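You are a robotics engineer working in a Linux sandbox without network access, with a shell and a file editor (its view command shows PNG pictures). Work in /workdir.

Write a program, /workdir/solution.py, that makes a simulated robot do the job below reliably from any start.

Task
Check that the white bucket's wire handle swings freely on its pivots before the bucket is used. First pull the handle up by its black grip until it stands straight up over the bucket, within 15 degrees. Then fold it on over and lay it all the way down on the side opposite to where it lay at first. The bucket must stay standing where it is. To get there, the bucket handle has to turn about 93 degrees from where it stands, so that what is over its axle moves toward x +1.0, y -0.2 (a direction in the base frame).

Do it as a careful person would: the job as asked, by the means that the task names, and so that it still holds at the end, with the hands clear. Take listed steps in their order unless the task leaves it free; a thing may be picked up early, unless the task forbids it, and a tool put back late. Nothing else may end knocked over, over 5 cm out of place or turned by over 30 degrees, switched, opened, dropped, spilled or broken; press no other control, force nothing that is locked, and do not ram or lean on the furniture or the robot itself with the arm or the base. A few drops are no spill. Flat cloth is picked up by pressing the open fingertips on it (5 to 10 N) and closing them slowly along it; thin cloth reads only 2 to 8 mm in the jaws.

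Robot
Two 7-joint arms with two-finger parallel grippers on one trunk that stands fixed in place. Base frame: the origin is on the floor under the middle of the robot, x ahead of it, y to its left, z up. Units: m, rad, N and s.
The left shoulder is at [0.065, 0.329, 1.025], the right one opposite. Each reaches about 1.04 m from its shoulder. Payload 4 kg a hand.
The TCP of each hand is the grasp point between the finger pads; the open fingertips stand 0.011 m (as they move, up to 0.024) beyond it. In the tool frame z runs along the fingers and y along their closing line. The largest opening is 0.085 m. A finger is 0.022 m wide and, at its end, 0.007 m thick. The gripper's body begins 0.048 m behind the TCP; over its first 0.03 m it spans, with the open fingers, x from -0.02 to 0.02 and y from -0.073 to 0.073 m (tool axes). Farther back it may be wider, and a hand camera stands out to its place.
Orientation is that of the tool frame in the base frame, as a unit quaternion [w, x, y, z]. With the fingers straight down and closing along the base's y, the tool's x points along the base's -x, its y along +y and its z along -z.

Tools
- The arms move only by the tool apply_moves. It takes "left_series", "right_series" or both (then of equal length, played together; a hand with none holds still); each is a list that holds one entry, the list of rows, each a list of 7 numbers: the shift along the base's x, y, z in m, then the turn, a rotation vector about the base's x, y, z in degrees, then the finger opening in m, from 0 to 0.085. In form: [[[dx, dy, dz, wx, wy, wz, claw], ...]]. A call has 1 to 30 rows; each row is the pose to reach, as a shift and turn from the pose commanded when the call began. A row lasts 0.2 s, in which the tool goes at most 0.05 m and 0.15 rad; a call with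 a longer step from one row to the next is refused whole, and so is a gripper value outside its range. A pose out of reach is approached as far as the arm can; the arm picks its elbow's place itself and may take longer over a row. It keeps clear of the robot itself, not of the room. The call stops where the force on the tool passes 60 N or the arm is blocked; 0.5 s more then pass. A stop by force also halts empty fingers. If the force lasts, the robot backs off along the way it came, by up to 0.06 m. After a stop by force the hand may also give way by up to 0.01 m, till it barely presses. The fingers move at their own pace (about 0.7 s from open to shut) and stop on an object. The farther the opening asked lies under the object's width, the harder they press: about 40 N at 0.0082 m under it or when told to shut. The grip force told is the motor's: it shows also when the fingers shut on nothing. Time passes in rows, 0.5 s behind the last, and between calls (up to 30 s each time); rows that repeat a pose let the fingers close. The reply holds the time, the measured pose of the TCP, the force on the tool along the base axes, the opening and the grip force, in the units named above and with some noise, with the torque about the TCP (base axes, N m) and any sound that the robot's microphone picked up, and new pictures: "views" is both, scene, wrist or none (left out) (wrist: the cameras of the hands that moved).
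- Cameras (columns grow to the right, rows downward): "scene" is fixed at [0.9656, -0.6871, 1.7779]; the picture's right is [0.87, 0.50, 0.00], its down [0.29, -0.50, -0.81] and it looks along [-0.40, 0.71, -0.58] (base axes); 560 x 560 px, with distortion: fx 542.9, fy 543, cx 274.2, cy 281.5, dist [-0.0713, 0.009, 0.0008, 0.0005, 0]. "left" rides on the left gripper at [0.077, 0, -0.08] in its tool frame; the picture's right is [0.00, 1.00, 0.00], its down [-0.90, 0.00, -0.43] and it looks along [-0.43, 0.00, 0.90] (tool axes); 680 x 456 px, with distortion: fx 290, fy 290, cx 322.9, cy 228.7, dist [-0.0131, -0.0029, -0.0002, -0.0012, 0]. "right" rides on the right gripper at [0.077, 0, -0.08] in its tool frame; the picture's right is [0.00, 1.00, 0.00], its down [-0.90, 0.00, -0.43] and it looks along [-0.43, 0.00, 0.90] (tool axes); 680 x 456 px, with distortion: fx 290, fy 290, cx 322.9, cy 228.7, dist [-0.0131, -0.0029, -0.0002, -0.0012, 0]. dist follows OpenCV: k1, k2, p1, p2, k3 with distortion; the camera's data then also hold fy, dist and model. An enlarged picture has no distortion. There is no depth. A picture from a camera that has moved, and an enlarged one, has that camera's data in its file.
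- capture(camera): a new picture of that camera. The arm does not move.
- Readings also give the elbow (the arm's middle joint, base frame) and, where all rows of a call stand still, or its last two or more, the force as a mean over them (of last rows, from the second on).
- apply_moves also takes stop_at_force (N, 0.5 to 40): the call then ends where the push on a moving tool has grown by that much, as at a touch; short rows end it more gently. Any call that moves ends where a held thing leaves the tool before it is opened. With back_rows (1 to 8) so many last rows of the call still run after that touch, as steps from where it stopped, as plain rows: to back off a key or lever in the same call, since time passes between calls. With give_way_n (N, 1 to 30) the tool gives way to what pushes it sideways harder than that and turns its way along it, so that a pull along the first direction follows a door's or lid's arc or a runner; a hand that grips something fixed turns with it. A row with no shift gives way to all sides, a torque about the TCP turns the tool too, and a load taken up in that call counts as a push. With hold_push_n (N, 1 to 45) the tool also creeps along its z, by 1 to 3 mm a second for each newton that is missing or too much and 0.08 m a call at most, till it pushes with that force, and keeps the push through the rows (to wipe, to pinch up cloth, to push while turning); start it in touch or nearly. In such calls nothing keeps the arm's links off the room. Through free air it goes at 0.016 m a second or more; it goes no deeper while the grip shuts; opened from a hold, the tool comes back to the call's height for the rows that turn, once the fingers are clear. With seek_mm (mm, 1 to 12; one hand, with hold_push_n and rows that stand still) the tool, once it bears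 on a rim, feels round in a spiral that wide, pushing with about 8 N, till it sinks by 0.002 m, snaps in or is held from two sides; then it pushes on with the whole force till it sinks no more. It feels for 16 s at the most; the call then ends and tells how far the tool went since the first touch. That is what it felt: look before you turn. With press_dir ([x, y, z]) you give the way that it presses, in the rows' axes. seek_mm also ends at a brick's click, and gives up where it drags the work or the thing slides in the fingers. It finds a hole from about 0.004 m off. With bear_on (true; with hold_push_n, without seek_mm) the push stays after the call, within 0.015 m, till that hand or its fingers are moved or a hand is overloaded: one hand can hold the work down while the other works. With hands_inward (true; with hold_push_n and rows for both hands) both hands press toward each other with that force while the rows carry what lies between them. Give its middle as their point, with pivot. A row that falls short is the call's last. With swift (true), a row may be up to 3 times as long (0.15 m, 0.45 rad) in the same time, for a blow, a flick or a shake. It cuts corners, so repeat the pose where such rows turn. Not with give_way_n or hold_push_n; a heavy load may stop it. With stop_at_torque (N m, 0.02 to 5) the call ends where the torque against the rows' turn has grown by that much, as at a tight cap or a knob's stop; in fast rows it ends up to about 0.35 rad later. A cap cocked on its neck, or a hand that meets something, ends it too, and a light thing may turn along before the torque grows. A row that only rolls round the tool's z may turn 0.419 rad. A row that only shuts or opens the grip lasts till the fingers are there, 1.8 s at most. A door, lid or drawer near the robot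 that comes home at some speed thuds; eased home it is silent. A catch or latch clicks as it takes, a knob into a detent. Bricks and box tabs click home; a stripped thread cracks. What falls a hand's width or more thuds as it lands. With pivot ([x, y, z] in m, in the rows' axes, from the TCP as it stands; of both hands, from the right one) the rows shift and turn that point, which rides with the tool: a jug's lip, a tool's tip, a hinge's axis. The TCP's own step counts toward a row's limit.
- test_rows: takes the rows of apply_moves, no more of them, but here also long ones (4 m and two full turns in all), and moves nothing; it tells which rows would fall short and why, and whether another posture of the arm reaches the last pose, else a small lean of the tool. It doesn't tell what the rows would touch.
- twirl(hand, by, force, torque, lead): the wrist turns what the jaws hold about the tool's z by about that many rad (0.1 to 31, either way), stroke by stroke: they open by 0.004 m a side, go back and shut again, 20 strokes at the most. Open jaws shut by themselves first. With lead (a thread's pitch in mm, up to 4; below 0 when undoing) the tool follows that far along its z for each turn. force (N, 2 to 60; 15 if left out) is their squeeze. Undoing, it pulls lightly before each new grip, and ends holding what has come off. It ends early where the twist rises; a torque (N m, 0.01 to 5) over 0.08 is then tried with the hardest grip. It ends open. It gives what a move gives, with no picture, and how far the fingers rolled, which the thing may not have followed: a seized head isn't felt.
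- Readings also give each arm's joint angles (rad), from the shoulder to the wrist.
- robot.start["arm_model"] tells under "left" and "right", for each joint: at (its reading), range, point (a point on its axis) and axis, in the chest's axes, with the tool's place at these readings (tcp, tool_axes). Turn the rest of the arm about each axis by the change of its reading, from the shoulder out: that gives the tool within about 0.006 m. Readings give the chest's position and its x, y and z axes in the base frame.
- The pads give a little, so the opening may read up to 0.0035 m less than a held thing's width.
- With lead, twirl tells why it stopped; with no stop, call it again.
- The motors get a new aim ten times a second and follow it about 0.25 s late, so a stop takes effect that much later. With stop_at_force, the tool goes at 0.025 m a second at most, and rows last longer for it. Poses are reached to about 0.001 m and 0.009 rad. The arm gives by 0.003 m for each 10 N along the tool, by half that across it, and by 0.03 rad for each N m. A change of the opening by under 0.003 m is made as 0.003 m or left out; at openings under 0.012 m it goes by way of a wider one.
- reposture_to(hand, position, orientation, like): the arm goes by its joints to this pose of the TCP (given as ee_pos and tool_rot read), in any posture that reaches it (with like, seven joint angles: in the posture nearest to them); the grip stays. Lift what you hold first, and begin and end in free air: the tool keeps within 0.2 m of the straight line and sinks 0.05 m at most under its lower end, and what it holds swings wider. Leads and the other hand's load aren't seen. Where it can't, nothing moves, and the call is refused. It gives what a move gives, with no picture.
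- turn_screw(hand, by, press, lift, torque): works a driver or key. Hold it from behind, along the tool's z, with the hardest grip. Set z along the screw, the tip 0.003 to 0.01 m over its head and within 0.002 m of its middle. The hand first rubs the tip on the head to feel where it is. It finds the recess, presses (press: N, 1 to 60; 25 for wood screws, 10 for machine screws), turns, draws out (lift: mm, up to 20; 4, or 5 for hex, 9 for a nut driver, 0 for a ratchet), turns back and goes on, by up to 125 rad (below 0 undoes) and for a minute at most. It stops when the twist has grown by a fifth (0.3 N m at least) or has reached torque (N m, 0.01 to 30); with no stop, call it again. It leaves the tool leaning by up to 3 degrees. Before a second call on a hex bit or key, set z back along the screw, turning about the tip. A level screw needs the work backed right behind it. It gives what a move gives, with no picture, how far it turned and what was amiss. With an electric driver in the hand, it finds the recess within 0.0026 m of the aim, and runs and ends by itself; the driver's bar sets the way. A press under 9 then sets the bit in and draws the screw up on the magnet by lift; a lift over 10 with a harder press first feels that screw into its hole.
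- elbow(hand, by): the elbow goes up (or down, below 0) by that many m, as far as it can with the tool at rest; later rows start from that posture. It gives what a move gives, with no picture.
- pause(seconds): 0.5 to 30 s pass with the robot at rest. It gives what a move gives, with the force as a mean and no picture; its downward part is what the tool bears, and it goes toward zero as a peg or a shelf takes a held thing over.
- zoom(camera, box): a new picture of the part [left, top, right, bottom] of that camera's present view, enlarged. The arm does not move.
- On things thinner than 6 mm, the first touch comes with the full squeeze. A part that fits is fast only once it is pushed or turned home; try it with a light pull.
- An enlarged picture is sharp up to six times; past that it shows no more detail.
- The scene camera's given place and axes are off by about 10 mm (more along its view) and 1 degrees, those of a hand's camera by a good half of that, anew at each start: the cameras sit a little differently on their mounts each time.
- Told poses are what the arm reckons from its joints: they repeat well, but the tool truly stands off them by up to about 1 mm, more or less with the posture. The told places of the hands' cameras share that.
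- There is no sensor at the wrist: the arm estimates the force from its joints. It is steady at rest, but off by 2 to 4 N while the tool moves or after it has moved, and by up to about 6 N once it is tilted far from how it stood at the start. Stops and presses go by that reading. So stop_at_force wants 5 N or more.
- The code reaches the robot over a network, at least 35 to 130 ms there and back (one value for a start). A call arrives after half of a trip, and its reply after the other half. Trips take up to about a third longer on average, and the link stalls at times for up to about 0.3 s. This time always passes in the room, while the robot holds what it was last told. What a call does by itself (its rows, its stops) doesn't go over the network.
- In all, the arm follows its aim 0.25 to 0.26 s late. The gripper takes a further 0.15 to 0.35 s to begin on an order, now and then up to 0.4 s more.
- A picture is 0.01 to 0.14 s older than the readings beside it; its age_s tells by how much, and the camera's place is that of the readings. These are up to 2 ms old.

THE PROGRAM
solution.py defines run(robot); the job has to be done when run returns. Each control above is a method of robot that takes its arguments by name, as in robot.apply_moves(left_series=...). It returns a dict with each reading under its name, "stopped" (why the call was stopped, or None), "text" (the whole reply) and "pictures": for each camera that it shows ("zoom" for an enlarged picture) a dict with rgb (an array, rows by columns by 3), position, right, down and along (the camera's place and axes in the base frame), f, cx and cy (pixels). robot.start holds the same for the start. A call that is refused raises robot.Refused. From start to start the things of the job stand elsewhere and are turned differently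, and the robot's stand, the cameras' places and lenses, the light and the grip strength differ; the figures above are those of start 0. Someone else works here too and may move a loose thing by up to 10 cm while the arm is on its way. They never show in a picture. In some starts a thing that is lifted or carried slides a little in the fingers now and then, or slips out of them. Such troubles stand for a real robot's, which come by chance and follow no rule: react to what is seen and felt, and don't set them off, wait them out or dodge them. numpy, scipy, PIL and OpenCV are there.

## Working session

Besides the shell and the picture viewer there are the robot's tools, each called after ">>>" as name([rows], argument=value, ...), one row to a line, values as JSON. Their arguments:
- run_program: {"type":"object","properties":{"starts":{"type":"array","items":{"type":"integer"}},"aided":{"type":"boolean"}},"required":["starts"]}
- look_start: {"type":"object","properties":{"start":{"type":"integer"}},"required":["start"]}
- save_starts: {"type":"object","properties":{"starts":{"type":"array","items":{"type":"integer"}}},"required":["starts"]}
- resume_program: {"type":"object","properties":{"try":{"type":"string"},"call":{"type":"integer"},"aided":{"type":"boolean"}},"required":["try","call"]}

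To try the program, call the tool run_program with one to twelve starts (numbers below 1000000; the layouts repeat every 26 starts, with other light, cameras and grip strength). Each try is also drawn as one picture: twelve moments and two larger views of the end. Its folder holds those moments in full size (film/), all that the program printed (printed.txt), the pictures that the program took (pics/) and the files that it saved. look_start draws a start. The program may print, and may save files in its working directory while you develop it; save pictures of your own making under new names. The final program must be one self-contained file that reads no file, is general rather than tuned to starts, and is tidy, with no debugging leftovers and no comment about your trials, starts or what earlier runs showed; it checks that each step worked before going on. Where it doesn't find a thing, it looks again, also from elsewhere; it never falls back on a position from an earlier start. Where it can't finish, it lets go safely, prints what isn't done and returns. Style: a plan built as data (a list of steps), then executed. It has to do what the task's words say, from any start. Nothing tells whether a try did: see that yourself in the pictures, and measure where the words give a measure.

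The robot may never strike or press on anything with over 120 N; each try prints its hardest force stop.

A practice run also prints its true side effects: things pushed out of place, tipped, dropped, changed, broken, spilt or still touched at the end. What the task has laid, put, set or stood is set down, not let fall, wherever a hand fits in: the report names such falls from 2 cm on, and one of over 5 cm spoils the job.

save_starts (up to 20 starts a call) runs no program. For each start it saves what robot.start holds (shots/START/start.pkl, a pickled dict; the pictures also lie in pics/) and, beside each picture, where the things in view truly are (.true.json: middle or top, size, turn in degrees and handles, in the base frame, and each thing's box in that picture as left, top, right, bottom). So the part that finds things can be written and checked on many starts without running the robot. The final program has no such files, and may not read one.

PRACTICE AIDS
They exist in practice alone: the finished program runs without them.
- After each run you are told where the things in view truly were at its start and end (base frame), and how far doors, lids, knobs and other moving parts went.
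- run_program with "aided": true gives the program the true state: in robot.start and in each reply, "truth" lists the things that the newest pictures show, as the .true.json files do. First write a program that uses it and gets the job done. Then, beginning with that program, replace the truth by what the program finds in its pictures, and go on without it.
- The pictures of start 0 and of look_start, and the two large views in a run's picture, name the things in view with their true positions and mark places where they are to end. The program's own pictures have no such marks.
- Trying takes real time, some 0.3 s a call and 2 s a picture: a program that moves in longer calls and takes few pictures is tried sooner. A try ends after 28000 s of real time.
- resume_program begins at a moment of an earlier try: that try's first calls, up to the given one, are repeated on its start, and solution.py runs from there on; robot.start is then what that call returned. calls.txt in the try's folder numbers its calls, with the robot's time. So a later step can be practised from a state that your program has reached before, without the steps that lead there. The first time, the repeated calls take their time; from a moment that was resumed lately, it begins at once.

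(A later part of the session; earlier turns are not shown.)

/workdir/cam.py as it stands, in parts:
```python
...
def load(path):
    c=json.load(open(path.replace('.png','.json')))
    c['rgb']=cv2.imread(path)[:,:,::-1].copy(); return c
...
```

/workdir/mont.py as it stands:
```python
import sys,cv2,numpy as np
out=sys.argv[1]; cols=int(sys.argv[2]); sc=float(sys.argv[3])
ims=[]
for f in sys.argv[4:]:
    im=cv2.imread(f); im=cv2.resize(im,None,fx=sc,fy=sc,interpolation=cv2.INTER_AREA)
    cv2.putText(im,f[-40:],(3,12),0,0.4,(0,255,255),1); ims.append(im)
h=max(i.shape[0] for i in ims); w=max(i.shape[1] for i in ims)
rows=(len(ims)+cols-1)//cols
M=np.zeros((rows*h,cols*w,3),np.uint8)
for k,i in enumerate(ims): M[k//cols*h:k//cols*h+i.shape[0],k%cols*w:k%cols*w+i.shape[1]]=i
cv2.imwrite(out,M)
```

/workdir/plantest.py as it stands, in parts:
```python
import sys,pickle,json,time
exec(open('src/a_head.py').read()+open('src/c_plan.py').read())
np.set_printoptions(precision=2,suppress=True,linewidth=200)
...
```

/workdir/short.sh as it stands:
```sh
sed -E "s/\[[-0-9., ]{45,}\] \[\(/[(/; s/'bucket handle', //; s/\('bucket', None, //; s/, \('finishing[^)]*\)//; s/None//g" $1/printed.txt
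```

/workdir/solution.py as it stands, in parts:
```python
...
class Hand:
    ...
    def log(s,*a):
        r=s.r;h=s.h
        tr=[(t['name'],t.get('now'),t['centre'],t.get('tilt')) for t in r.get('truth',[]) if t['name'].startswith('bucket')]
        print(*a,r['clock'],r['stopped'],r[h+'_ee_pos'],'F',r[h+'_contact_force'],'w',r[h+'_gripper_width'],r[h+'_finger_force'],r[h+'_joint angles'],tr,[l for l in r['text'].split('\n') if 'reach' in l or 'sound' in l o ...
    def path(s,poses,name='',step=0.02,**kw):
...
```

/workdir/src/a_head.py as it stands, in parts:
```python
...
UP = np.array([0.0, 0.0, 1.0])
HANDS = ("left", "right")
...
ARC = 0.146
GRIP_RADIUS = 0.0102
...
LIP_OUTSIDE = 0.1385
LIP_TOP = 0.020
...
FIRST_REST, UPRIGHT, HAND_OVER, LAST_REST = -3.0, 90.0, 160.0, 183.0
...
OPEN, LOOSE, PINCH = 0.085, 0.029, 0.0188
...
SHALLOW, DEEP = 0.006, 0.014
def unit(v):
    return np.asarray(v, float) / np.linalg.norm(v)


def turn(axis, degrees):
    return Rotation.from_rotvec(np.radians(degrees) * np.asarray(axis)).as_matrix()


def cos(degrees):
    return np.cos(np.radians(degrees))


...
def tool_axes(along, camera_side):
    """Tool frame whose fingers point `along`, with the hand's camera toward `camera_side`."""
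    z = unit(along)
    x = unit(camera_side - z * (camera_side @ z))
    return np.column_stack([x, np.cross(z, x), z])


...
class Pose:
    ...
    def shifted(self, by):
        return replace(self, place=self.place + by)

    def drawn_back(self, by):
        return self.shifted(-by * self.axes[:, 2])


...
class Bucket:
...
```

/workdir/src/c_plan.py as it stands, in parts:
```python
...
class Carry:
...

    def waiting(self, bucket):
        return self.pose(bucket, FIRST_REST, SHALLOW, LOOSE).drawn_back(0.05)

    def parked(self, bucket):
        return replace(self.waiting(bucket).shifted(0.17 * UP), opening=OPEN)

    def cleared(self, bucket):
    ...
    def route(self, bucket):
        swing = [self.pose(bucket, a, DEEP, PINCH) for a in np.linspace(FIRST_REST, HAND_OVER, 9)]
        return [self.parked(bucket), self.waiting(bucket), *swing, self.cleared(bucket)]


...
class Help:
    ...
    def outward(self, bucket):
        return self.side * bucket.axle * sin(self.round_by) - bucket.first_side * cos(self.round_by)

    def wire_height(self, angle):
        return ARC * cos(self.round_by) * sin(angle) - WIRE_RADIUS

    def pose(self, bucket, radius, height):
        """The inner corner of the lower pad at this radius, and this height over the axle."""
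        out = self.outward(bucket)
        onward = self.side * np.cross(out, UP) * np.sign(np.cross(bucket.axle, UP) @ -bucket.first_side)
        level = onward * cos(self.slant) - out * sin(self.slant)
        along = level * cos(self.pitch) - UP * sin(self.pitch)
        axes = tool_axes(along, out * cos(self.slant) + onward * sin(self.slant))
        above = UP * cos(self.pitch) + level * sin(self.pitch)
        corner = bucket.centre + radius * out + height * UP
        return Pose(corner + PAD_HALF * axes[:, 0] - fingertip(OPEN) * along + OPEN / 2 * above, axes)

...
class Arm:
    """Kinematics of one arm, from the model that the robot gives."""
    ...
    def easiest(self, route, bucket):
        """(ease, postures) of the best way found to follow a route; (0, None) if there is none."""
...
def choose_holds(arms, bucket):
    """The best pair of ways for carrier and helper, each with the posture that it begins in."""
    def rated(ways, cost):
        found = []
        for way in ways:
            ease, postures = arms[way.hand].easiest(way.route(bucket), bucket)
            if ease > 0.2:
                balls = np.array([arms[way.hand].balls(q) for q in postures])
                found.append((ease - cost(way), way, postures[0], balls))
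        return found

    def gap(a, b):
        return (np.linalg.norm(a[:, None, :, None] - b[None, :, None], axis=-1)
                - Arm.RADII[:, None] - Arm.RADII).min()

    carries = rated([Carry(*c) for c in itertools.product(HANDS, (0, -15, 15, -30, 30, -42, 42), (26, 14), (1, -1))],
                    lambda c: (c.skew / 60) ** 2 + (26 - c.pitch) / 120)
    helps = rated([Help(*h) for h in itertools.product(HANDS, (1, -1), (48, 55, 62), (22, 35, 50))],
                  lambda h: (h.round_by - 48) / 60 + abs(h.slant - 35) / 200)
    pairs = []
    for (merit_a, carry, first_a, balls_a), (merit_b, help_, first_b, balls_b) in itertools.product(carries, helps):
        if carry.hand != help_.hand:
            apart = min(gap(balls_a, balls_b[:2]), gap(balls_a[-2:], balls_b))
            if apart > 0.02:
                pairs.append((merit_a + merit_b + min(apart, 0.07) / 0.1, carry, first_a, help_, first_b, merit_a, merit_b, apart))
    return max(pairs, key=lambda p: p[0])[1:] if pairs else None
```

View /tmp/m1.png

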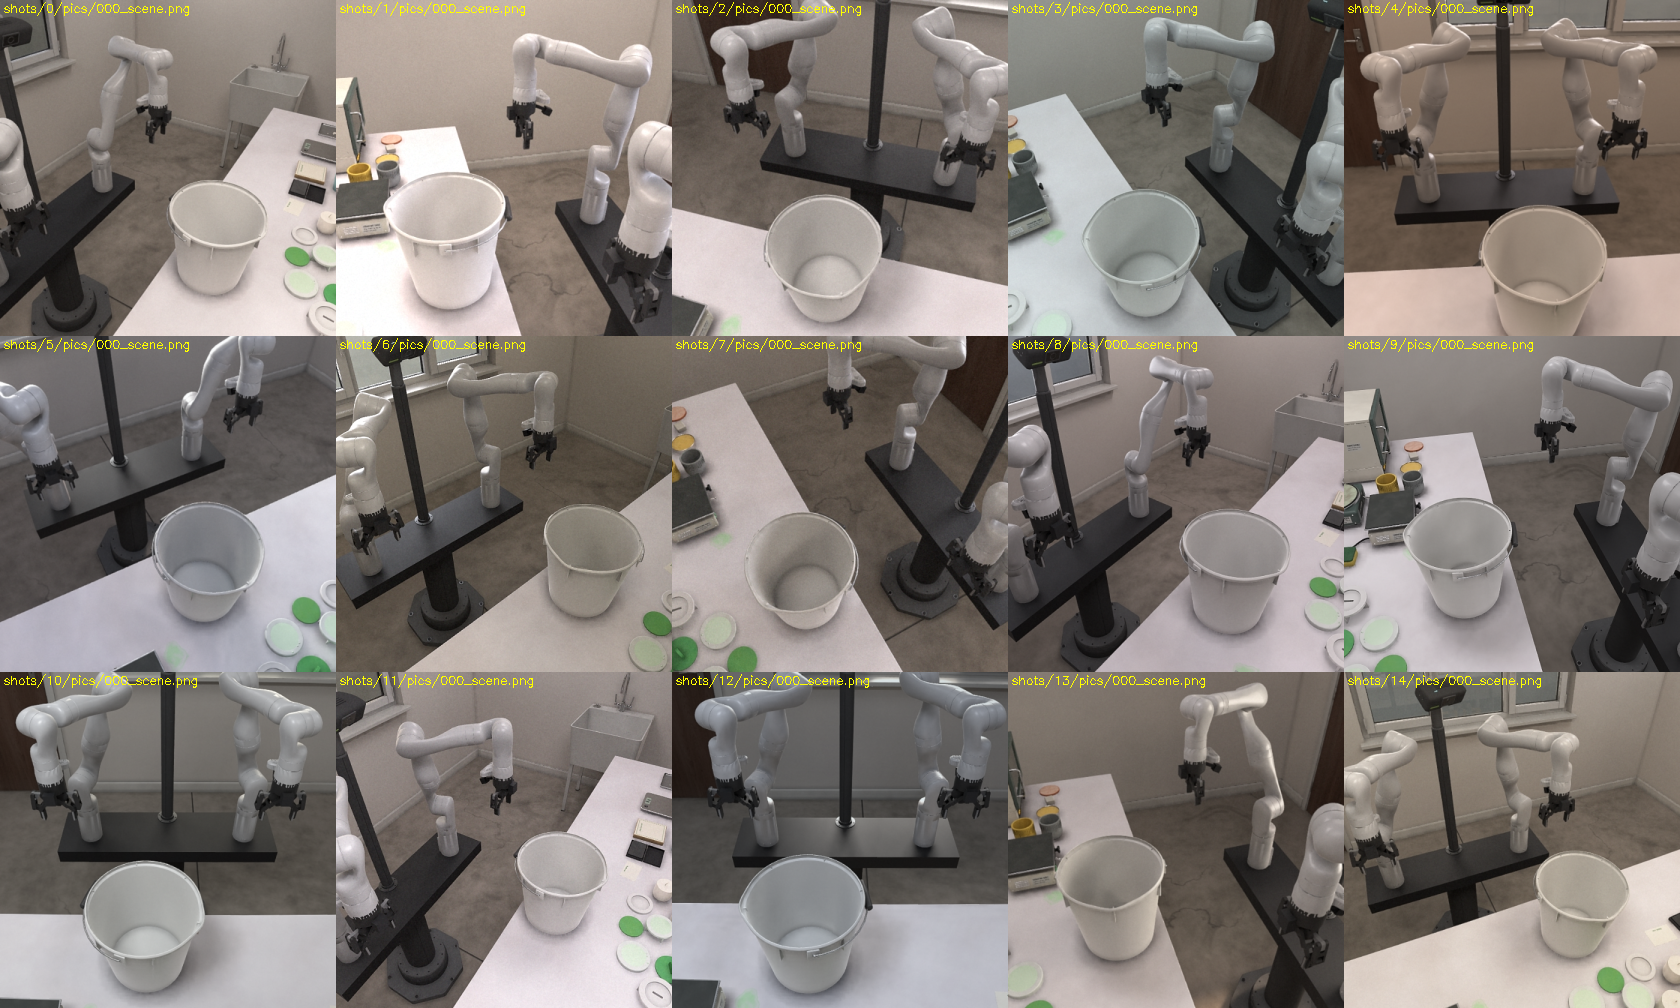

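```bash
cd /workdir && df -h . | tail -1 && python - <<'E'
import pickle,numpy as np
np.set_printoptions(precision=3,suppress=True,linewidth=200)
st=pickle.load(open('shots/4/start.pkl','rb'))
print(st['arm_model']['left'])
for i in range(26):
    st=pickle.load(open(f'shots/{i}/start.pkl','rb'))
    print(i,st['left_joint angles'],st['right_joint angles'],st['pictures']['left']['f'],st['pictures']['left']['cx'],st['pictures']['left']['cy'],st['pictures']['right']['f'],st['pictures']['scene']['f'],st['pictures']['scene']['rgb'].shape, st['pictures']['left']['rgb'].shape)
E
python mont.py /tmp/m2.png 3 0.9 runs/011_start4/pics/023_right.png runs/011_start4/pics/024_left.png runs/011_start4/pics/040_left.png runs/011_start4/pics/044_right.png runs/011_start4/pics/048_right.png shots/7/pics/000_left.png
```

```text
/dev/vda        252G  1.6G   80G   2% /
{'at': [-1.91218, -0.37664, -1.34216, 1.56748, -0.36582, 1.65527, -2.58274], 'range': [[-3.05433, 3.05433], [-2.19911, 2.19911], [-3.05433, 3.05433], [0.03491, 2.53073], [-3.05433, 3.05433], [-2.04204, 2.04204], [-3.05433, 3.05433]], 'point': [[0.06, 0.33, -0.1284], [0.0549, 0.3282, 0.0], [0.0748, 0.2532, 0.1956], [0.104, 0.1753, 0.389], [0.284, 0.2795, 0.4047], [0.3739, 0.3348, 0.4139], [0.3741, 0.3351, 0.2464]], 'axis': [[0.0, 0.0, -1.0], [-0.9423, -0.3348, 0.0], [0.1231, -0.3465, 0.9299], [-0.5168, 0.7776, 0.3582], [0.8476, 0.5235, 0.0864], [-0.5257, 0.8507, 0.002], [0.0007, 0.0028, -1.0]], 'slides': [False, False, False, False, False, False, False], 'tcp': [0.3742, 0.3355, 0.1044], 'tool_axes': [[-1.0, 0.0054, -0.0006], [0.0054, 1.0, 0.0028], [0.0007, 0.0028, -1.0]]}
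0 [1.765, -0.419, 1.26, 1.621, 0.4, 1.651, 2.639] [-1.227, 0.44, -1.775, 1.567, 0.433, 1.66, 2.615] 290.0 322.9 228.7 290.0 542.9 (560, 560, 3) (456, 680, 3)
1 [-1.861, -0.255, -1.456, 1.567, -0.255, 1.604, -2.742] [-1.915, -0.384, -1.33, 1.569, -0.375, 1.662, -2.576] 290.0 322.9 228.7 290.0 595.9 (560, 560, 3) (456, 680, 3)
2 [-1.911, -0.375, -1.339, 1.569, -0.367, 1.656, -2.587] [-1.915, -0.384, -1.332, 1.569, -0.375, 1.66, -2.576] 290.0 322.9 228.7 290.0 629.9 (560, 560, 3) (456, 680, 3)
3 [-1.911, -0.374, -1.339, 1.571, -0.368, 1.656, -2.588] [-1.915, -0.384, -1.332, 1.569, -0.375, 1.66, -2.574] 290.0 322.9 228.7 290.0 580.1 (560, 560, 3) (456, 680, 3)
4 [-1.913, -0.377, -1.342, 1.567, -0.367, 1.655, -2.583] [-1.916, -0.384, -1.332, 1.567, -0.375, 1.662, -2.576] 290.0 322.9 228.7 290.0 657.1 (560, 560, 3) (456, 680, 3)
5 [1.765, -0.419, 1.258, 1.62, 0.4, 1.649, 2.642] [-1.227, 0.44, -1.775, 1.567, 0.433, 1.66, 2.615] 290.0 322.9 228.7 290.0 591.4 (560, 560, 3) (456, 680, 3)
6 [-1.899, -0.356, -1.354, 1.567, -0.351, 1.648, -2.611] [-1.915, -0.384, -1.333, 1.567, -0.375, 1.66, -2.574] 290.0 322.9 228.7 290.0 567.2 (560, 560, 3) (456, 680, 3)
7 [-1.899, -0.358, -1.354, 1.567, -0.351, 1.648, -2.611] [-1.915, -0.384, -1.332, 1.569, -0.377, 1.66, -2.578] 290.0 322.9 228.7 290.0 583.9 (560, 560, 3) (456, 680, 3)
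8 [1.765, -0.419, 1.258, 1.621, 0.4, 1.649, 2.642] [-1.229, 0.44, -1.775, 1.567, 0.433, 1.66, 2.615] 290.0 322.9 228.7 290.0 563.0 (560, 560, 3) (456, 680, 3)
9 [-1.861, -0.255, -1.456, 1.567, -0.255, 1.602, -2.742] [-1.915, -0.384, -1.332, 1.569, -0.375, 1.662, -2.576] 290.0 322.9 228.7 290.0 564.3 (560, 560, 3) (456, 680, 3)
10 [-1.861, -0.258, -1.456, 1.567, -0.253, 1.606, -2.742] [-1.915, -0.384, -1.332, 1.569, -0.375, 1.66, -2.576] 290.0 322.9 228.7 290.0 639.5 (560, 560, 3) (456, 680, 3)
11 [-1.909, -0.375, -1.34, 1.567, -0.367, 1.656, -2.588] [-1.915, -0.384, -1.332, 1.569, -0.375, 1.662, -2.576] 290.0 322.9 228.7 290.0 532.2 (560, 560, 3) (456, 680, 3)
12 [-1.861, -0.257, -1.456, 1.567, -0.255, 1.604, -2.74] [-1.915, -0.384, -1.332, 1.571, -0.374, 1.66, -2.574] 290.0 322.9 228.7 290.0 659.0 (560, 560, 3) (456, 680, 3)
13 [1.765, -0.419, 1.258, 1.62, 0.4, 1.649, 2.642] [-1.227, 0.44, -1.775, 1.569, 0.433, 1.662, 2.615] 290.0 322.9 228.7 290.0 607.0 (560, 560, 3) (456, 680, 3)
14 [-1.899, -0.358, -1.356, 1.567, -0.349, 1.648, -2.611] [-1.915, -0.384, -1.332, 1.567, -0.375, 1.66, -2.576] 290.0 322.9 228.7 290.0 518.3 (560, 560, 3) (456, 680, 3)
15 [1.765, -0.419, 1.26, 1.62, 0.4, 1.649, 2.642] [-1.229, 0.44, -1.777, 1.567, 0.431, 1.66, 2.616] 290.0 322.9 228.7 290.0 501.9 (560, 560, 3) (456, 680, 3)
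16 [1.765, -0.421, 1.26, 1.621, 0.4, 1.649, 2.642] [-1.227, 0.44, -1.775, 1.567, 0.433, 1.66, 2.615] 290.0 322.9 228.7 290.0 608.9 (560, 560, 3) (456, 680, 3)
17 [-1.861, -0.255, -1.456, 1.567, -0.255, 1.604, -2.74] [-1.915, -0.384, -1.332, 1.569, -0.375, 1.66, -2.576] 290.0 322.9 228.7 290.0 573.7 (560, 560, 3) (456, 680, 3)
18 [-1.899, -0.356, -1.354, 1.567, -0.349, 1.648, -2.611] [-1.915, -0.384, -1.332, 1.569, -0.375, 1.662, -2.576] 290.0 322.9 228.7 290.0 552.2 (560, 560, 3) (456, 680, 3)
19 [-1.899, -0.356, -1.354, 1.567, -0.349, 1.648, -2.611] [-1.915, -0.384, -1.332, 1.567, -0.374, 1.662, -2.576] 290.0 322.9 228.7 290.0 545.6 (560, 560, 3) (456, 680, 3)
20 [-1.861, -0.255, -1.456, 1.567, -0.255, 1.604, -2.742] [-1.915, -0.384, -1.332, 1.567, -0.375, 1.662, -2.576] 290.0 322.9 228.7 290.0 624.3 (560, 560, 3) (456, 680, 3)
21 [-1.861, -0.257, -1.456, 1.567, -0.255, 1.604, -2.74] [-1.915, -0.384, -1.332, 1.569, -0.375, 1.662, -2.576] 290.0 322.9 228.7 290.0 605.3 (560, 560, 3) (456, 680, 3)
22 [-1.913, -0.379, -1.339, 1.569, -0.367, 1.656, -2.588] [-1.915, -0.384, -1.332, 1.567, -0.375, 1.66, -2.576] 290.0 322.9 228.7 290.0 654.4 (560, 560, 3) (456, 680, 3)
23 [-1.909, -0.375, -1.339, 1.567, -0.367, 1.655, -2.588] [-1.915, -0.384, -1.332, 1.567, -0.375, 1.662, -2.576] 290.0 322.9 228.7 290.0 507.4 (560, 560, 3) (456, 680, 3)
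24 [-1.859, -0.255, -1.456, 1.567, -0.255, 1.604, -2.744] [-1.915, -0.384, -1.332, 1.569, -0.375, 1.66, -2.576] 290.0 322.9 228.7 290.0 704.2 (560, 560, 3) (456, 680, 3)
25 [-1.861, -0.257, -1.454, 1.567, -0.253, 1.604, -2.742] [-1.915, -0.384, -1.332, 1.569, -0.375, 1.66, -2.576] 290.0 322.9 228.7 290.0 639.2 (560, 560, 3) (456, 680, 3)
```

View /tmp/m2.png

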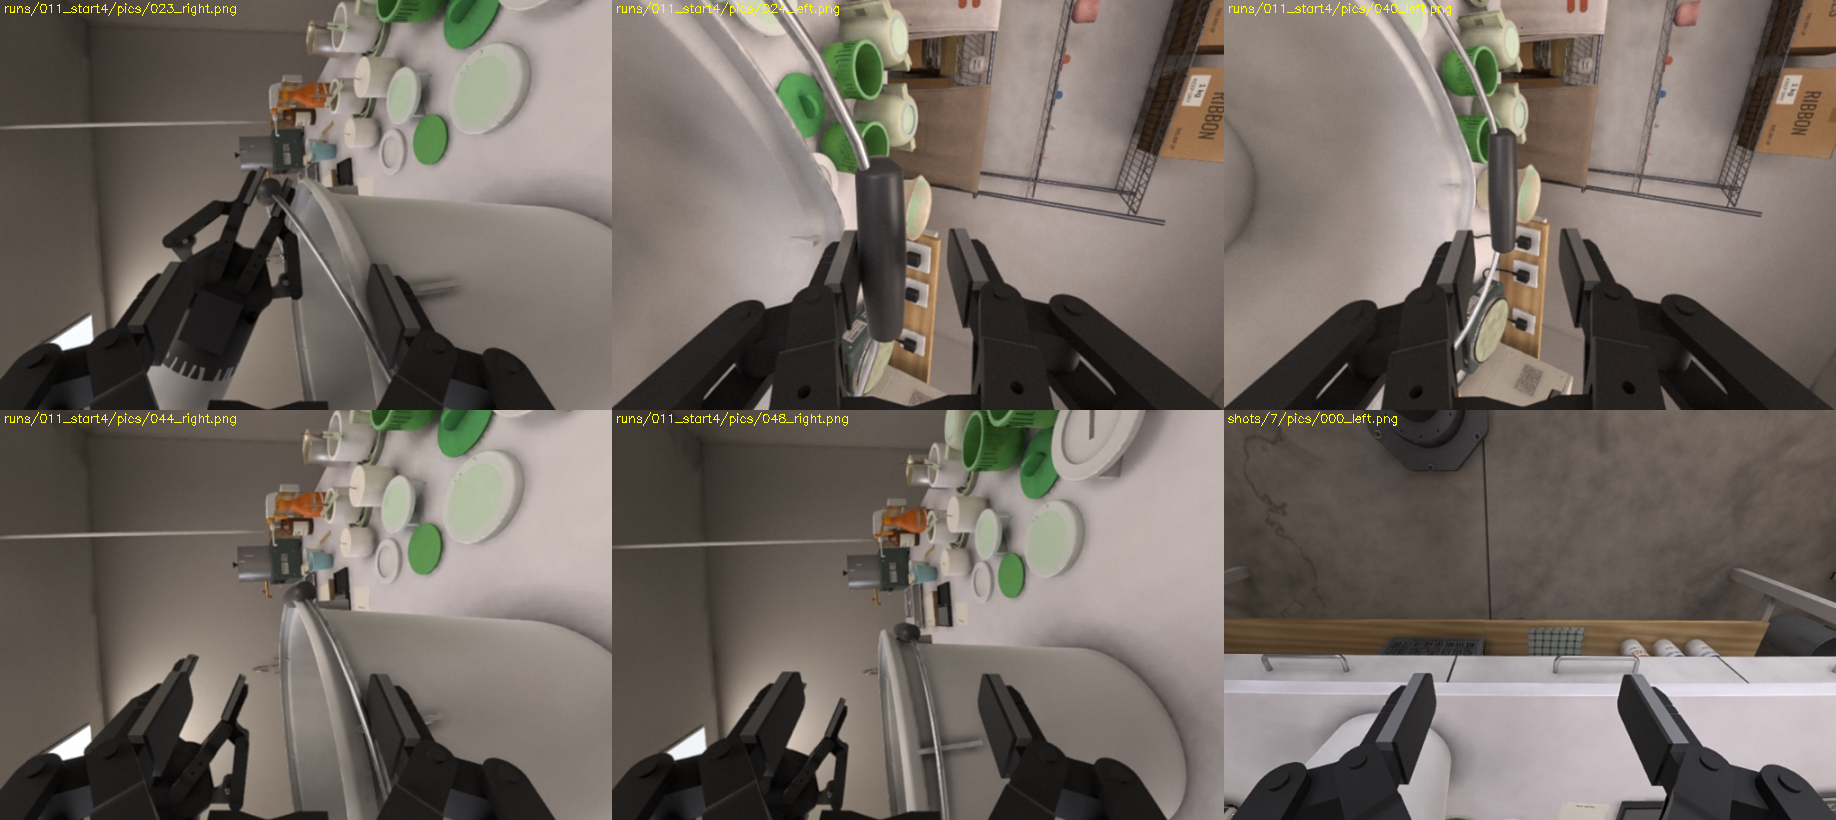

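```bash
cd /workdir && python - <<'E'
s=open('src/c_plan.py').read()
s=s.replace("""        onward = self.side * np.cross(out, UP) * np.sign(np.cross(bucket.axle, UP) @ -bucket.first_side)
""","""        onward = self.side * np.cross(out, UP)
""")
s=s.replace(", carry, first_a, help_, first_b, merit_a, merit_b, apart))",", carry, first_a, help_, first_b))")
s=s.replace("""    def waiting(self, bucket):
        return self.pose(bucket, FIRST_REST, SHALLOW, LOOSE).drawn_back(0.05)

    def parked(self, bucket):
        return replace(self.waiting(bucket).shifted(0.17 * UP), opening=OPEN)
""","""    def waiting(self, bucket):
        return self.pose(bucket, bucket.angle, SHALLOW, LOOSE).drawn_back(0.05)

    def parked(self, bucket):
        return replace(self.waiting(bucket).shifted(0.17 * cos(bucket.angle) * UP), opening=OPEN)
""")
s=s.replace("np.linspace(FIRST_REST, HAND_OVER, 9)","np.linspace(bucket.angle, HAND_OVER, 9)")
s=s.replace("""    def waiting(self, bucket):
        return self.pose(bucket, LIP_OUTSIDE + 0.04, LIP_TOP).drawn_back(0.06)
""","""    def under_wire(self, bucket, angle):
        \"\"\"The corner moves with its spot on the wire, starting from just off the lip.\"\"\"
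        drift = ARC * cos(self.round_by) * (cos(angle) - cos(HAND_OVER)) * bucket.first_side
        return self.pose(bucket, LIP_OUTSIDE - 0.002, self.wire_height(angle)).shifted(drift)

    def waiting(self, bucket):
        return self.pose(bucket, LIP_OUTSIDE + 0.04, LIP_TOP).drawn_back(0.06)
""")
open('src/c_plan.py','w').write(s)
E
python - <<'E'
exec(open('/workdir/src/a_head.py').read())
b=Bucket(np.zeros(3),180.)
print(np.sign(np.cross(b.axle, UP) @ -b.first_side))
E
cat > src/d_rig.py <<'E'

# ---------------------------------------------------------------- moving

class Setback(Exception):
    """A step didn't work out."""


class Rig:
    """The robot's hands, moved by absolute poses."""

    def __init__(self, robot):
        self.robot, self.reading = robot, robot.start
        self.arms = {hand: Arm(robot.start, hand) for hand in HANDS}
        self.aim = {hand: self.pose(hand) for hand in HANDS}

    def pose(self, hand):
        w, x, y, z = self.reading[f"{hand}_tool_rot"]
        return Pose(np.array(self.reading[f"{hand}_ee_pos"]), Rotation.from_quat([x, y, z, w]).as_matrix(),
                    min(OPEN, self.reading[f"{hand}_gripper_width"]))

    def holds_grip(self, hand):
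        return (PINCH + 0.0008 < self.reading[f"{hand}_gripper_width"] < 2 * GRIP_RADIUS + 0.004
                and self.reading[f"{hand}_finger_force"] > 1.0)

    def _call(self, hand, goal, control, **arguments):
        try:
            self.reading = control(**arguments)
        except self.robot.Refused as refusal:
            raise Setback(f"the {hand} arm refused a move: {refusal}") from None
        now = self.pose(hand)
        missed = np.linalg.norm(now.place - goal.place)
        if self.reading["stopped"] or missed > 0.006:
            self.aim[hand] = replace(now, opening=goal.opening)
            raise Setback(f"the {hand} hand ended {missed:.3f} m off its aim ({self.reading['stopped']})")
        self.aim[hand] = goal

    def move(self, hand, *goals, step=0.02):
        """Go through the poses in straight lines, at most `step` m a row."""
        way = [self.aim[hand]]
        for goal in goals:
            last = way[-1]
            twist = Rotation.from_matrix(goal.axes @ last.axes.T).as_rotvec()
            count = 1 + int(max(np.linalg.norm(goal.place - last.place) / step, np.linalg.norm(twist) / 0.1))
            way += [Pose(last.place + part * (goal.place - last.place),
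                         Rotation.from_rotvec(part * twist).as_matrix() @ last.axes, goal.opening)
                    for part in np.arange(1, count + 1) / count]
        for first in range(0, len(way) - 1, 30):
            origin, *poses = way[first:first + 31]
            rows = [[*map(float, p.place - origin.place),
                     *map(float, Rotation.from_matrix(p.axes @ origin.axes.T).as_rotvec(degrees=True)),
                     float(p.opening)] for p in poses]
            self._call(hand, poses[-1], self.robot.apply_moves, views="none", **{f"{hand}_series": [rows]})

    def set_fingers(self, hand, opening):
        self.move(hand, *[replace(self.aim[hand], opening=opening)] * 4)

    def swing(self, hand, goal, joints):
        """Go by the joints to a pose in free air, ending in about this posture."""
        x, y, z, w = Rotation.from_matrix(goal.axes).as_quat().tolist()
        self._call(hand, replace(goal, opening=self.aim[hand].opening), self.robot.reposture_to, hand=hand,
                   position=goal.place.tolist(), orientation=[w, x, y, z], like=joints.tolist())

    def picture(self, camera):
        self.reading = self.robot.capture(camera=camera)
        return self.reading["pictures"][camera]
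E
cat > src/x_aided.py <<'E'

import pickle
LOG = []

def look_pose(hand, centre):
    side = 1 if hand == "left" else -1
    camera = np.array([0.36, 0.36 * side, centre[2] + 0.27])
    view = unit(centre - camera)
    across = unit(np.cross(view, UP))
    axes = tool_axes(turn(across, -25) @ view, UP)
    return Pose(camera - axes @ [0.077, 0, -0.08], axes)


def run(robot):
    np.set_printoptions(precision=3, suppress=True, linewidth=250)
    rig = Rig(robot)
    state = {}

    def truth():
        for t in rig.reading.get("truth", []):
            if t["name"] == "bucket handle":
                state["h"] = t
            if t["name"] == "bucket":
                state["b"] = t
        h = state["h"]
        ax = np.array(h["axis"]); 
        v = np.array(h["handles"][0]) - h["pivot"]
        head = np.degrees(np.arctan2(v[1], v[0]))
        if h["now"] < 0: head += 180
        if abs(h["now"]) < 45: head = state["head"]
        state["head"] = head % 360
        return Bucket(np.array(h["pivot"]), head % 360, 90 - h["now"])

    def snap(label, *cameras):
        for c in cameras:
            p = dict(rig.picture(c))
            p["rgb"] = cv2.imencode(".png", p["rgb"])[1]
            b = truth()
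            LOG.append(dict(label=label, camera=c, pic=p, reading={k: v for k, v in rig.reading.items() if k != "pictures"},
                            centre=b.centre, heading=b.heading, angle=b.angle))
        note(label)

    def note(label):
        b = truth(); r = rig.reading
        print(f"{label:10s} t={r['clock']:.0f} moved", np.round(1000 * (b.centre - first.centre)), f"head {b.heading:.1f} angle {b.angle:.0f} tilt {state['b']['tilt']}",
              [(r[h + "_gripper_width"], r[h + "_finger_force"], np.round(1000 * (rig.pose(h).place - rig.aim[h].place), 1).tolist()) for h in HANDS])

    first = truth()
    try:
        for hand in HANDS:
            rig.move(hand, rig.aim[hand].shifted(np.array([-0.02, 0, 0.11])))
        snap("raised", *HANDS)
        for hand in HANDS:
            goal = look_pose(hand, truth().centre)
            ease, postures = rig.arms[hand].easiest([goal], truth())
            print(hand, ease, postures)
            rig.swing(hand, goal, postures[0])
        snap("look", "scene", *HANDS)
        b = truth()
        carry, qa, help_, qb = choose_holds(rig.arms, b)
        A, B = carry.hand, help_.hand
        print(b, carry, qa, help_, qb)
        rig.swing(B, help_.parked(b), qb)
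        rig.swing(A, carry.parked(b), qa)
        snap("parked", "scene", *HANDS)
        b = truth()
        rig.move(A, carry.waiting(b))
        snap("waiting", A, "scene")
        b = truth()
        rig.move(A, carry.pose(b, FIRST_REST, -0.015, LOOSE), step=0.01)
        rig.move(A, carry.pose(b, FIRST_REST, 0.004, LOOSE), step=0.003)
        rig.move(A, *[carry.pose(b, FIRST_REST, 0.004, PINCH)] * 6)
        snap("pinched", A, "scene")
        rig.move(A, *[carry.pose(b, a, 0.004, PINCH) for a in np.linspace(FIRST_REST, 22, 14)])
        snap("lifted", "scene")
        b = replace(truth(), angle=FIRST_REST)
        rig.move(A, *[carry.pose(b, 22, 0.004, 0.026)] * 4)
        rig.move(A, carry.pose(b, 22, DEEP, 0.026), step=0.003)
        rig.move(A, *[carry.pose(b, 22, DEEP, PINCH)] * 6)
        snap("deep", A, "scene")
        rig.move(A, *[carry.pose(b, a, DEEP, PINCH) for a in np.linspace(22, UPRIGHT, 28)])
        snap("upright", "scene", *HANDS)
        rig.move(A, *[carry.pose(b, a, DEEP, PINCH) for a in np.linspace(UPRIGHT, HAND_OVER, 29)])
        snap("over", "scene", *HANDS)
        print(rig.reading[A + "_joint angles"])
        b = truth()
        rig.move(B, help_.waiting(b))
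        snap("hwait", "scene", B)
        b = truth()
        rig.move(B, help_.pose(b, LIP_OUTSIDE + 0.012, 0.015), step=0.01)
        snap("hnear", B, "scene")
        rig.move(B, help_.pose(b, LIP_OUTSIDE - 0.002, 0.015), step=0.003)
        rig.move(B, help_.under_wire(b, HAND_OVER), step=0.003)
        snap("under", B, "scene")
        print(rig.reading[B + "_joint angles"])
        held = rig.aim[A]
        rig.move(A, *[replace(held, opening=0.04)] * 5)
        snap("loosed", "scene", *HANDS)
        rig.move(A, replace(held, opening=0.04).drawn_back(0.08), step=0.006)
        rig.move(A, rig.aim[A].shifted(0.03 * UP))
        snap("out", "scene", *HANDS)
        rig.move(B, *[help_.under_wire(b, a) for a in np.linspace(HAND_OVER, 172, 10)])
        snap("half", "scene")
        rig.move(B, *[help_.under_wire(b, a) for a in np.linspace(172, LAST_REST + 5, 12)])
        rig.move(B, rig.aim[B].shifted(0.03 * help_.outward(b)), step=0.005)
        rig.move(B, help_.waiting(b), help_.parked(b))
        snap("end", "scene", *HANDS)
    except Setback as e:
        print("SETBACK", e); print(rig.reading["text"])
    pickle.dump(LOG, open("log.pkl", "wb"))
E
cat src/a_head.py src/c_plan.py src/d_rig.py src/x_aided.py > solution.py
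```

```text
1.0
```

>>> run_program(starts=[0,1], aided=true)

```text
start 0: the program crashed; ended at 4 s after 4 calls; force stops 0; side effects: none; picture: runs/012_start0/film.png
truly, at the start (base frame, m): bucket handle middle [0.639, 0.037, 1.138], turned to 93.0 degrees (shut 93.0, open -93.0); bucket middle [0.768, 0.006, 1.032], turned -104.0 degrees
truly, at the end (base frame, m): bucket handle middle [0.639, 0.037, 1.138], turned to 93.0 degrees (shut 93.0, open -93.0); bucket middle [0.768, 0.006, 1.032], turned -104.0 degrees
truly, parts that move: bucket handle turns from 93 (shut) to -93 (open) degrees: 93 at the start, 93 to 93 on the way, 93 at the end
Traceback (most recent call last):
  File "solution.py", line 401, in run
    snap("raised", *HANDS)
    ~~~~^^^^^^^^^^^^^^^^^^
  File "solution.py", line 390, in snap
    note(label)
    ~~~~^^^^^^^
  File "solution.py", line 394, in note
    print(f"{label:10s} t={r['clock']:.0f} moved", np.round(1000 * (b.centre - first.centre)), f"head {b.heading:.1f} angle {b.angle:.0f} tilt {state['b']['tilt']}",
                           ~^^^^^^^^^
KeyError: 'clock'

start 1: the program crashed; ended at 4 s after 4 calls; force stops 0; side effects: none; picture: runs/012_start1/film.png
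truly, at the start (base frame, m): bucket handle middle [0.535, 0.029, 1.138], turned to 93.0 degrees (shut 93.0, open -93.0); bucket middle [0.666, 0.011, 1.032], turned -98.0 degrees
truly, at the end (base frame, m): bucket handle middle [0.535, 0.029, 1.138], turned to 93.0 degrees (shut 93.0, open -93.0); bucket middle [0.666, 0.011, 1.032], turned -98.0 degrees
truly, parts that move: bucket handle turns from 93 (shut) to -93 (open) degrees: 93 at the start, 93 to 93 on the way, 93 at the end
Traceback (most recent call last):
  File "solution.py", line 401, in run
    snap("raised", *HANDS)
    ~~~~^^^^^^^^^^^^^^^^^^
  File "solution.py", line 390, in snap
    note(label)
    ~~~~^^^^^^^
  File "solution.py", line 394, in note
    print(f"{label:10s} t={r['clock']:.0f} moved", np.round(1000 * (b.centre - first.centre)), f"head {b.heading:.1f} angle {b.angle:.0f} tilt {state['b']['tilt']}",
                           ~^^^^^^^^^
KeyError: 'clock'
```

```bash
cd /workdir && python - <<'E'
s=open('src/d_rig.py').read()
s=s.replace("""        self.reading = self.robot.capture(camera=camera)
        return self.reading["pictures"][camera]
""","""        return self.robot.capture(camera=camera)["pictures"][camera]
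""")
open('src/d_rig.py','w').write(s)
s=open('src/x_aided.py').read()
s=s.replace("""        for t in rig.reading.get("truth", []):""","""        for t in state.get("truth", robot.start["truth"]):""")
s=s.replace("""            p = dict(rig.picture(c))
""","""            got = robot.capture(camera=c)
            state["truth"] = got.get("truth", [])
            p = dict(got["pictures"][c])
""")
open('src/x_aided.py','w').write(s)
E
cat src/a_head.py src/c_plan.py src/d_rig.py src/x_aided.py > solution.py
```

```text
(no output)
```

>>> run_program(starts=[0,1], aided=true)

```text
start 0: the program crashed; ended at 4 s after 4 calls; force stops 0; side effects: none; picture: runs/013_start0/film.png
truly, at the start (base frame, m): bucket handle middle [0.639, 0.037, 1.138], turned to 93.0 degrees (shut 93.0, open -93.0); bucket middle [0.768, 0.006, 1.032], turned -104.0 degrees
truly, at the end (base frame, m): bucket handle middle [0.639, 0.037, 1.138], turned to 93.0 degrees (shut 93.0, open -93.0); bucket middle [0.768, 0.006, 1.032], turned -104.0 degrees
truly, parts that move: bucket handle turns from 93 (shut) to -93 (open) degrees: 93 at the start, 93 to 93 on the way, 93 at the end
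raised     t=4 moved [0. 0. 0.] head 166.5 angle -3 tilt 0 [(0.0852, 0.1, [0.0, -0.3, -0.4]), (0.0852, 0.1, [0.0, -0.1, 0.1])]
left 0.9648733657525725 [[ 0.454 -0.356  0.737  1.419 -0.319  1.608  0.937]]
Traceback (most recent call last):
  File "solution.py", line 407, in run
    rig.swing(hand, goal, postures[0])
    ~~~~~~~~~^^^^^^^^^^^^^^^^^^^^^^^^^
  File "solution.py", line 344, in swing
    self._call(hand, replace(goal, opening=self.aim[hand].opening), self.robot.reposture_to, hand=hand,
    ~~~~~~~~~~^^^^^^^^^^^^^^^^^^^^^^^^^^^^^^^^^^^^^^^^^^^^^^^^^^^^^^^^^^^^^^^^^^^^^^^^^^^^^^^^^^^^^^^^^
TypeError: Rig._call() got multiple values for argument 'hand'

start 1: the program crashed; ended at 4 s after 4 calls; force stops 0; side effects: none; picture: runs/013_start1/film.png
truly, at the start (base frame, m): bucket handle middle [0.535, 0.029, 1.138], turned to 93.0 degrees (shut 93.0, open -93.0); bucket middle [0.666, 0.011, 1.032], turned -98.0 degrees
truly, at the end (base frame, m): bucket handle middle [0.535, 0.029, 1.138], turned to 93.0 degrees (shut 93.0, open -93.0); bucket middle [0.666, 0.011, 1.032], turned -98.0 degrees
truly, parts that move: bucket handle turns from 93 (shut) to -93 (open) degrees: 93 at the start, 93 to 93 on the way, 93 at the end
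raised     t=4 moved [0. 0. 0.] head 172.1 angle -3 tilt 0 [(0.0853, 0.1, [0.0, 0.1, 0.1]), (0.0853, 0.1, [-0.4, 0.0, 0.5])]
left 0.5828549907685435 [[ 0.395 -0.239  0.833  1.322 -0.414  1.78   1.162]]
Traceback (most recent call last):
  File "solution.py", line 407, in run
    rig.swing(hand, goal, postures[0])
    ~~~~~~~~~^^^^^^^^^^^^^^^^^^^^^^^^^
  File "solution.py", line 344, in swing
    self._call(hand, replace(goal, opening=self.aim[hand].opening), self.robot.reposture_to, hand=hand,
    ~~~~~~~~~~^^^^^^^^^^^^^^^^^^^^^^^^^^^^^^^^^^^^^^^^^^^^^^^^^^^^^^^^^^^^^^^^^^^^^^^^^^^^^^^^^^^^^^^^^
TypeError: Rig._call() got multiple values for argument 'hand'
```

```bash
cd /workdir && sed -i 's/def _call(self, hand, goal, control, \*\*arguments)/def _call(self, hand, goal, control, \/, **arguments)/' src/d_rig.py && sed -i 's/turn(across, -25)/turn(across, 25)/' src/x_aided.py && cat src/a_head.py src/c_plan.py src/d_rig.py src/x_aided.py > solution.py
cat > mock.py <<'E'
import sys,pickle,json,runpy,numpy as np,os
from scipy.spatial.transform import Rotation as R
i=sys.argv[1]
class Robot:
    class Refused(Exception): pass
    def __init__(s):
        s.start=pickle.load(open(f'/workdir/shots/{i}/start.pkl','rb')); s.start['truth']=json.load(open(f'/workdir/shots/{i}/pics/000_scene.true.json'))['things']; s.r=dict(s.start)
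    def capture(s,camera): return dict(pictures={camera:s.start['pictures'][camera]},truth=s.start['truth'])
    def pause(s,seconds): return dict(s.r)
    def reposture_to(s,hand,position,orientation,like):
        s.r[hand+'_ee_pos']=position; s.r[hand+'_tool_rot']=orientation; s.r[hand+'_joint angles']=like; return dict(s.r)
    def apply_moves(s,views,**k):
        for h in ('left','right'):
            if h+'_series' in k:
                rows=np.array(k[h+'_series'][0]); assert len(rows)<=30; row=rows[-1]
                s.r[h+'_ee_pos']=list(np.array(s.r[h+'_ee_pos'])+row[:3]); w,x,y,z=s.r[h+'_tool_rot']
                x,y,z,w=(R.from_rotvec(row[3:6],degrees=True)*R.from_quat([x,y,z,w])).as_quat(); s.r[h+'_tool_rot']=[w,x,y,z]; s.r[h+'_gripper_width']=row[6]
        return dict(s.r)
os.chdir('/tmp'); runpy.run_path('/workdir/solution.py')['run'](Robot())
E
python mock.py 0 | tail -22 | cut -c1-200
```

```text
raised     t=0 moved [0. 0. 0.] head 166.5 angle -3 tilt 0 [(np.float64(0.085), 0.0, [0.0, 0.0, 0.0]), (np.float64(0.085), 0.0, [0.0, 0.0, 0.0])]
left 1.0 [[-0.353 -0.236  0.479  2.075  1.69  -1.498 -1.28 ]]
right 1.0 [[-0.374 -0.221  0.468  2.071  1.684 -1.527 -1.271]]
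look       t=0 moved [0. 0. 0.] head 166.5 angle -3 tilt 0 [(np.float64(0.085), 0.0, [0.0, 0.0, 0.0]), (np.float64(0.085), 0.0, [0.0, 0.0, 0.0])]
Bucket(centre=array([0.768, 0.006, 1.145]), heading=np.float64(166.53479190518829), angle=-3.0) Carry(hand='left', skew=0, pitch=26, camera=1) [-0.342  0.078 -1.177  1.997 -0.951 -0.762 -0.691] Help(h
parked     t=0 moved [0. 0. 0.] head 166.5 angle -3 tilt 0 [(np.float64(0.085), 0.0, [0.0, 0.0, 0.0]), (np.float64(0.085), 0.0, [0.0, 0.0, 0.0])]
waiting    t=0 moved [0. 0. 0.] head 166.5 angle -3 tilt 0 [(np.float64(0.029), 0.0, [0.0, 0.0, 0.0]), (np.float64(0.085), 0.0, [0.0, 0.0, 0.0])]
pinched    t=0 moved [0. 0. 0.] head 166.5 angle -3 tilt 0 [(np.float64(0.0188), 0.0, [0.0, 0.0, 0.0]), (np.float64(0.085), 0.0, [0.0, 0.0, 0.0])]
lifted     t=0 moved [0. 0. 0.] head 166.5 angle -3 tilt 0 [(np.float64(0.0188), 0.0, [0.0, 0.0, 0.0]), (np.float64(0.085), 0.0, [0.0, 0.0, 0.0])]
deep       t=0 moved [0. 0. 0.] head 166.5 angle -3 tilt 0 [(np.float64(0.0188), 0.0, [0.0, 0.0, 0.0]), (np.float64(0.085), 0.0, [0.0, 0.0, 0.0])]
upright    t=0 moved [0. 0. 0.] head 166.5 angle -3 tilt 0 [(np.float64(0.0188), 0.0, [0.0, -0.0, 0.0]), (np.float64(0.085), 0.0, [0.0, 0.0, 0.0])]
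over       t=0 moved [0. 0. 0.] head 166.5 angle -3 tilt 0 [(np.float64(0.0188), 0.0, [0.0, -0.0, 0.0]), (np.float64(0.085), 0.0, [0.0, 0.0, 0.0])]
[-0.34237376576033274, 0.07843840005008607, -1.1772304664254996, 1.9974530921168463, -0.9512351506177548, -0.7620359666925314, -0.6912515134314653]
hwait      t=0 moved [0. 0. 0.] head 166.5 angle -3 tilt 0 [(np.float64(0.0188), 0.0, [0.0, -0.0, 0.0]), (np.float64(0.085), 0.0, [0.0, 0.0, 0.0])]
hnear      t=0 moved [0. 0. 0.] head 166.5 angle -3 tilt 0 [(np.float64(0.0188), 0.0, [0.0, -0.0, 0.0]), (np.float64(0.085), 0.0, [0.0, 0.0, 0.0])]
under      t=0 moved [0. 0. 0.] head 166.5 angle -3 tilt 0 [(np.float64(0.0188), 0.0, [0.0, -0.0, 0.0]), (np.float64(0.085), 0.0, [0.0, 0.0, 0.0])]
[-0.4859770383598348, 0.6526129378158686, -0.486409446457136, 0.8425644730872517, -1.000749877270294, 1.0490028699021214, -0.2542092972436058]
loosed     t=0 moved [0. 0. 0.] head 166.5 angle -3 tilt 0 [(np.float64(0.04), 0.0, [0.0, -0.0, 0.0]), (np.float64(0.085), 0.0, [0.0, 0.0, 0.0])]
out        t=0 moved [0. 0. 0.] head 166.5 angle -3 tilt 0 [(np.float64(0.04), 0.0, [0.0, -0.0, 0.0]), (np.float64(0.085), 0.0, [0.0, 0.0, 0.0])]
half       t=0 moved [0. 0. 0.] head 166.5 angle -3 tilt 0 [(np.float64(0.04), 0.0, [0.0, -0.0, 0.0]), (np.float64(0.085), 0.0, [0.0, 0.0, 0.0])]
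end        t=0 moved [0. 0. 0.] head 166.5 angle -3 tilt 0 [(np.float64(0.04), 0.0, [0.0, -0.0, 0.0]), (np.float64(0.085), 0.0, [0.0, 0.0, 0.0])]
```

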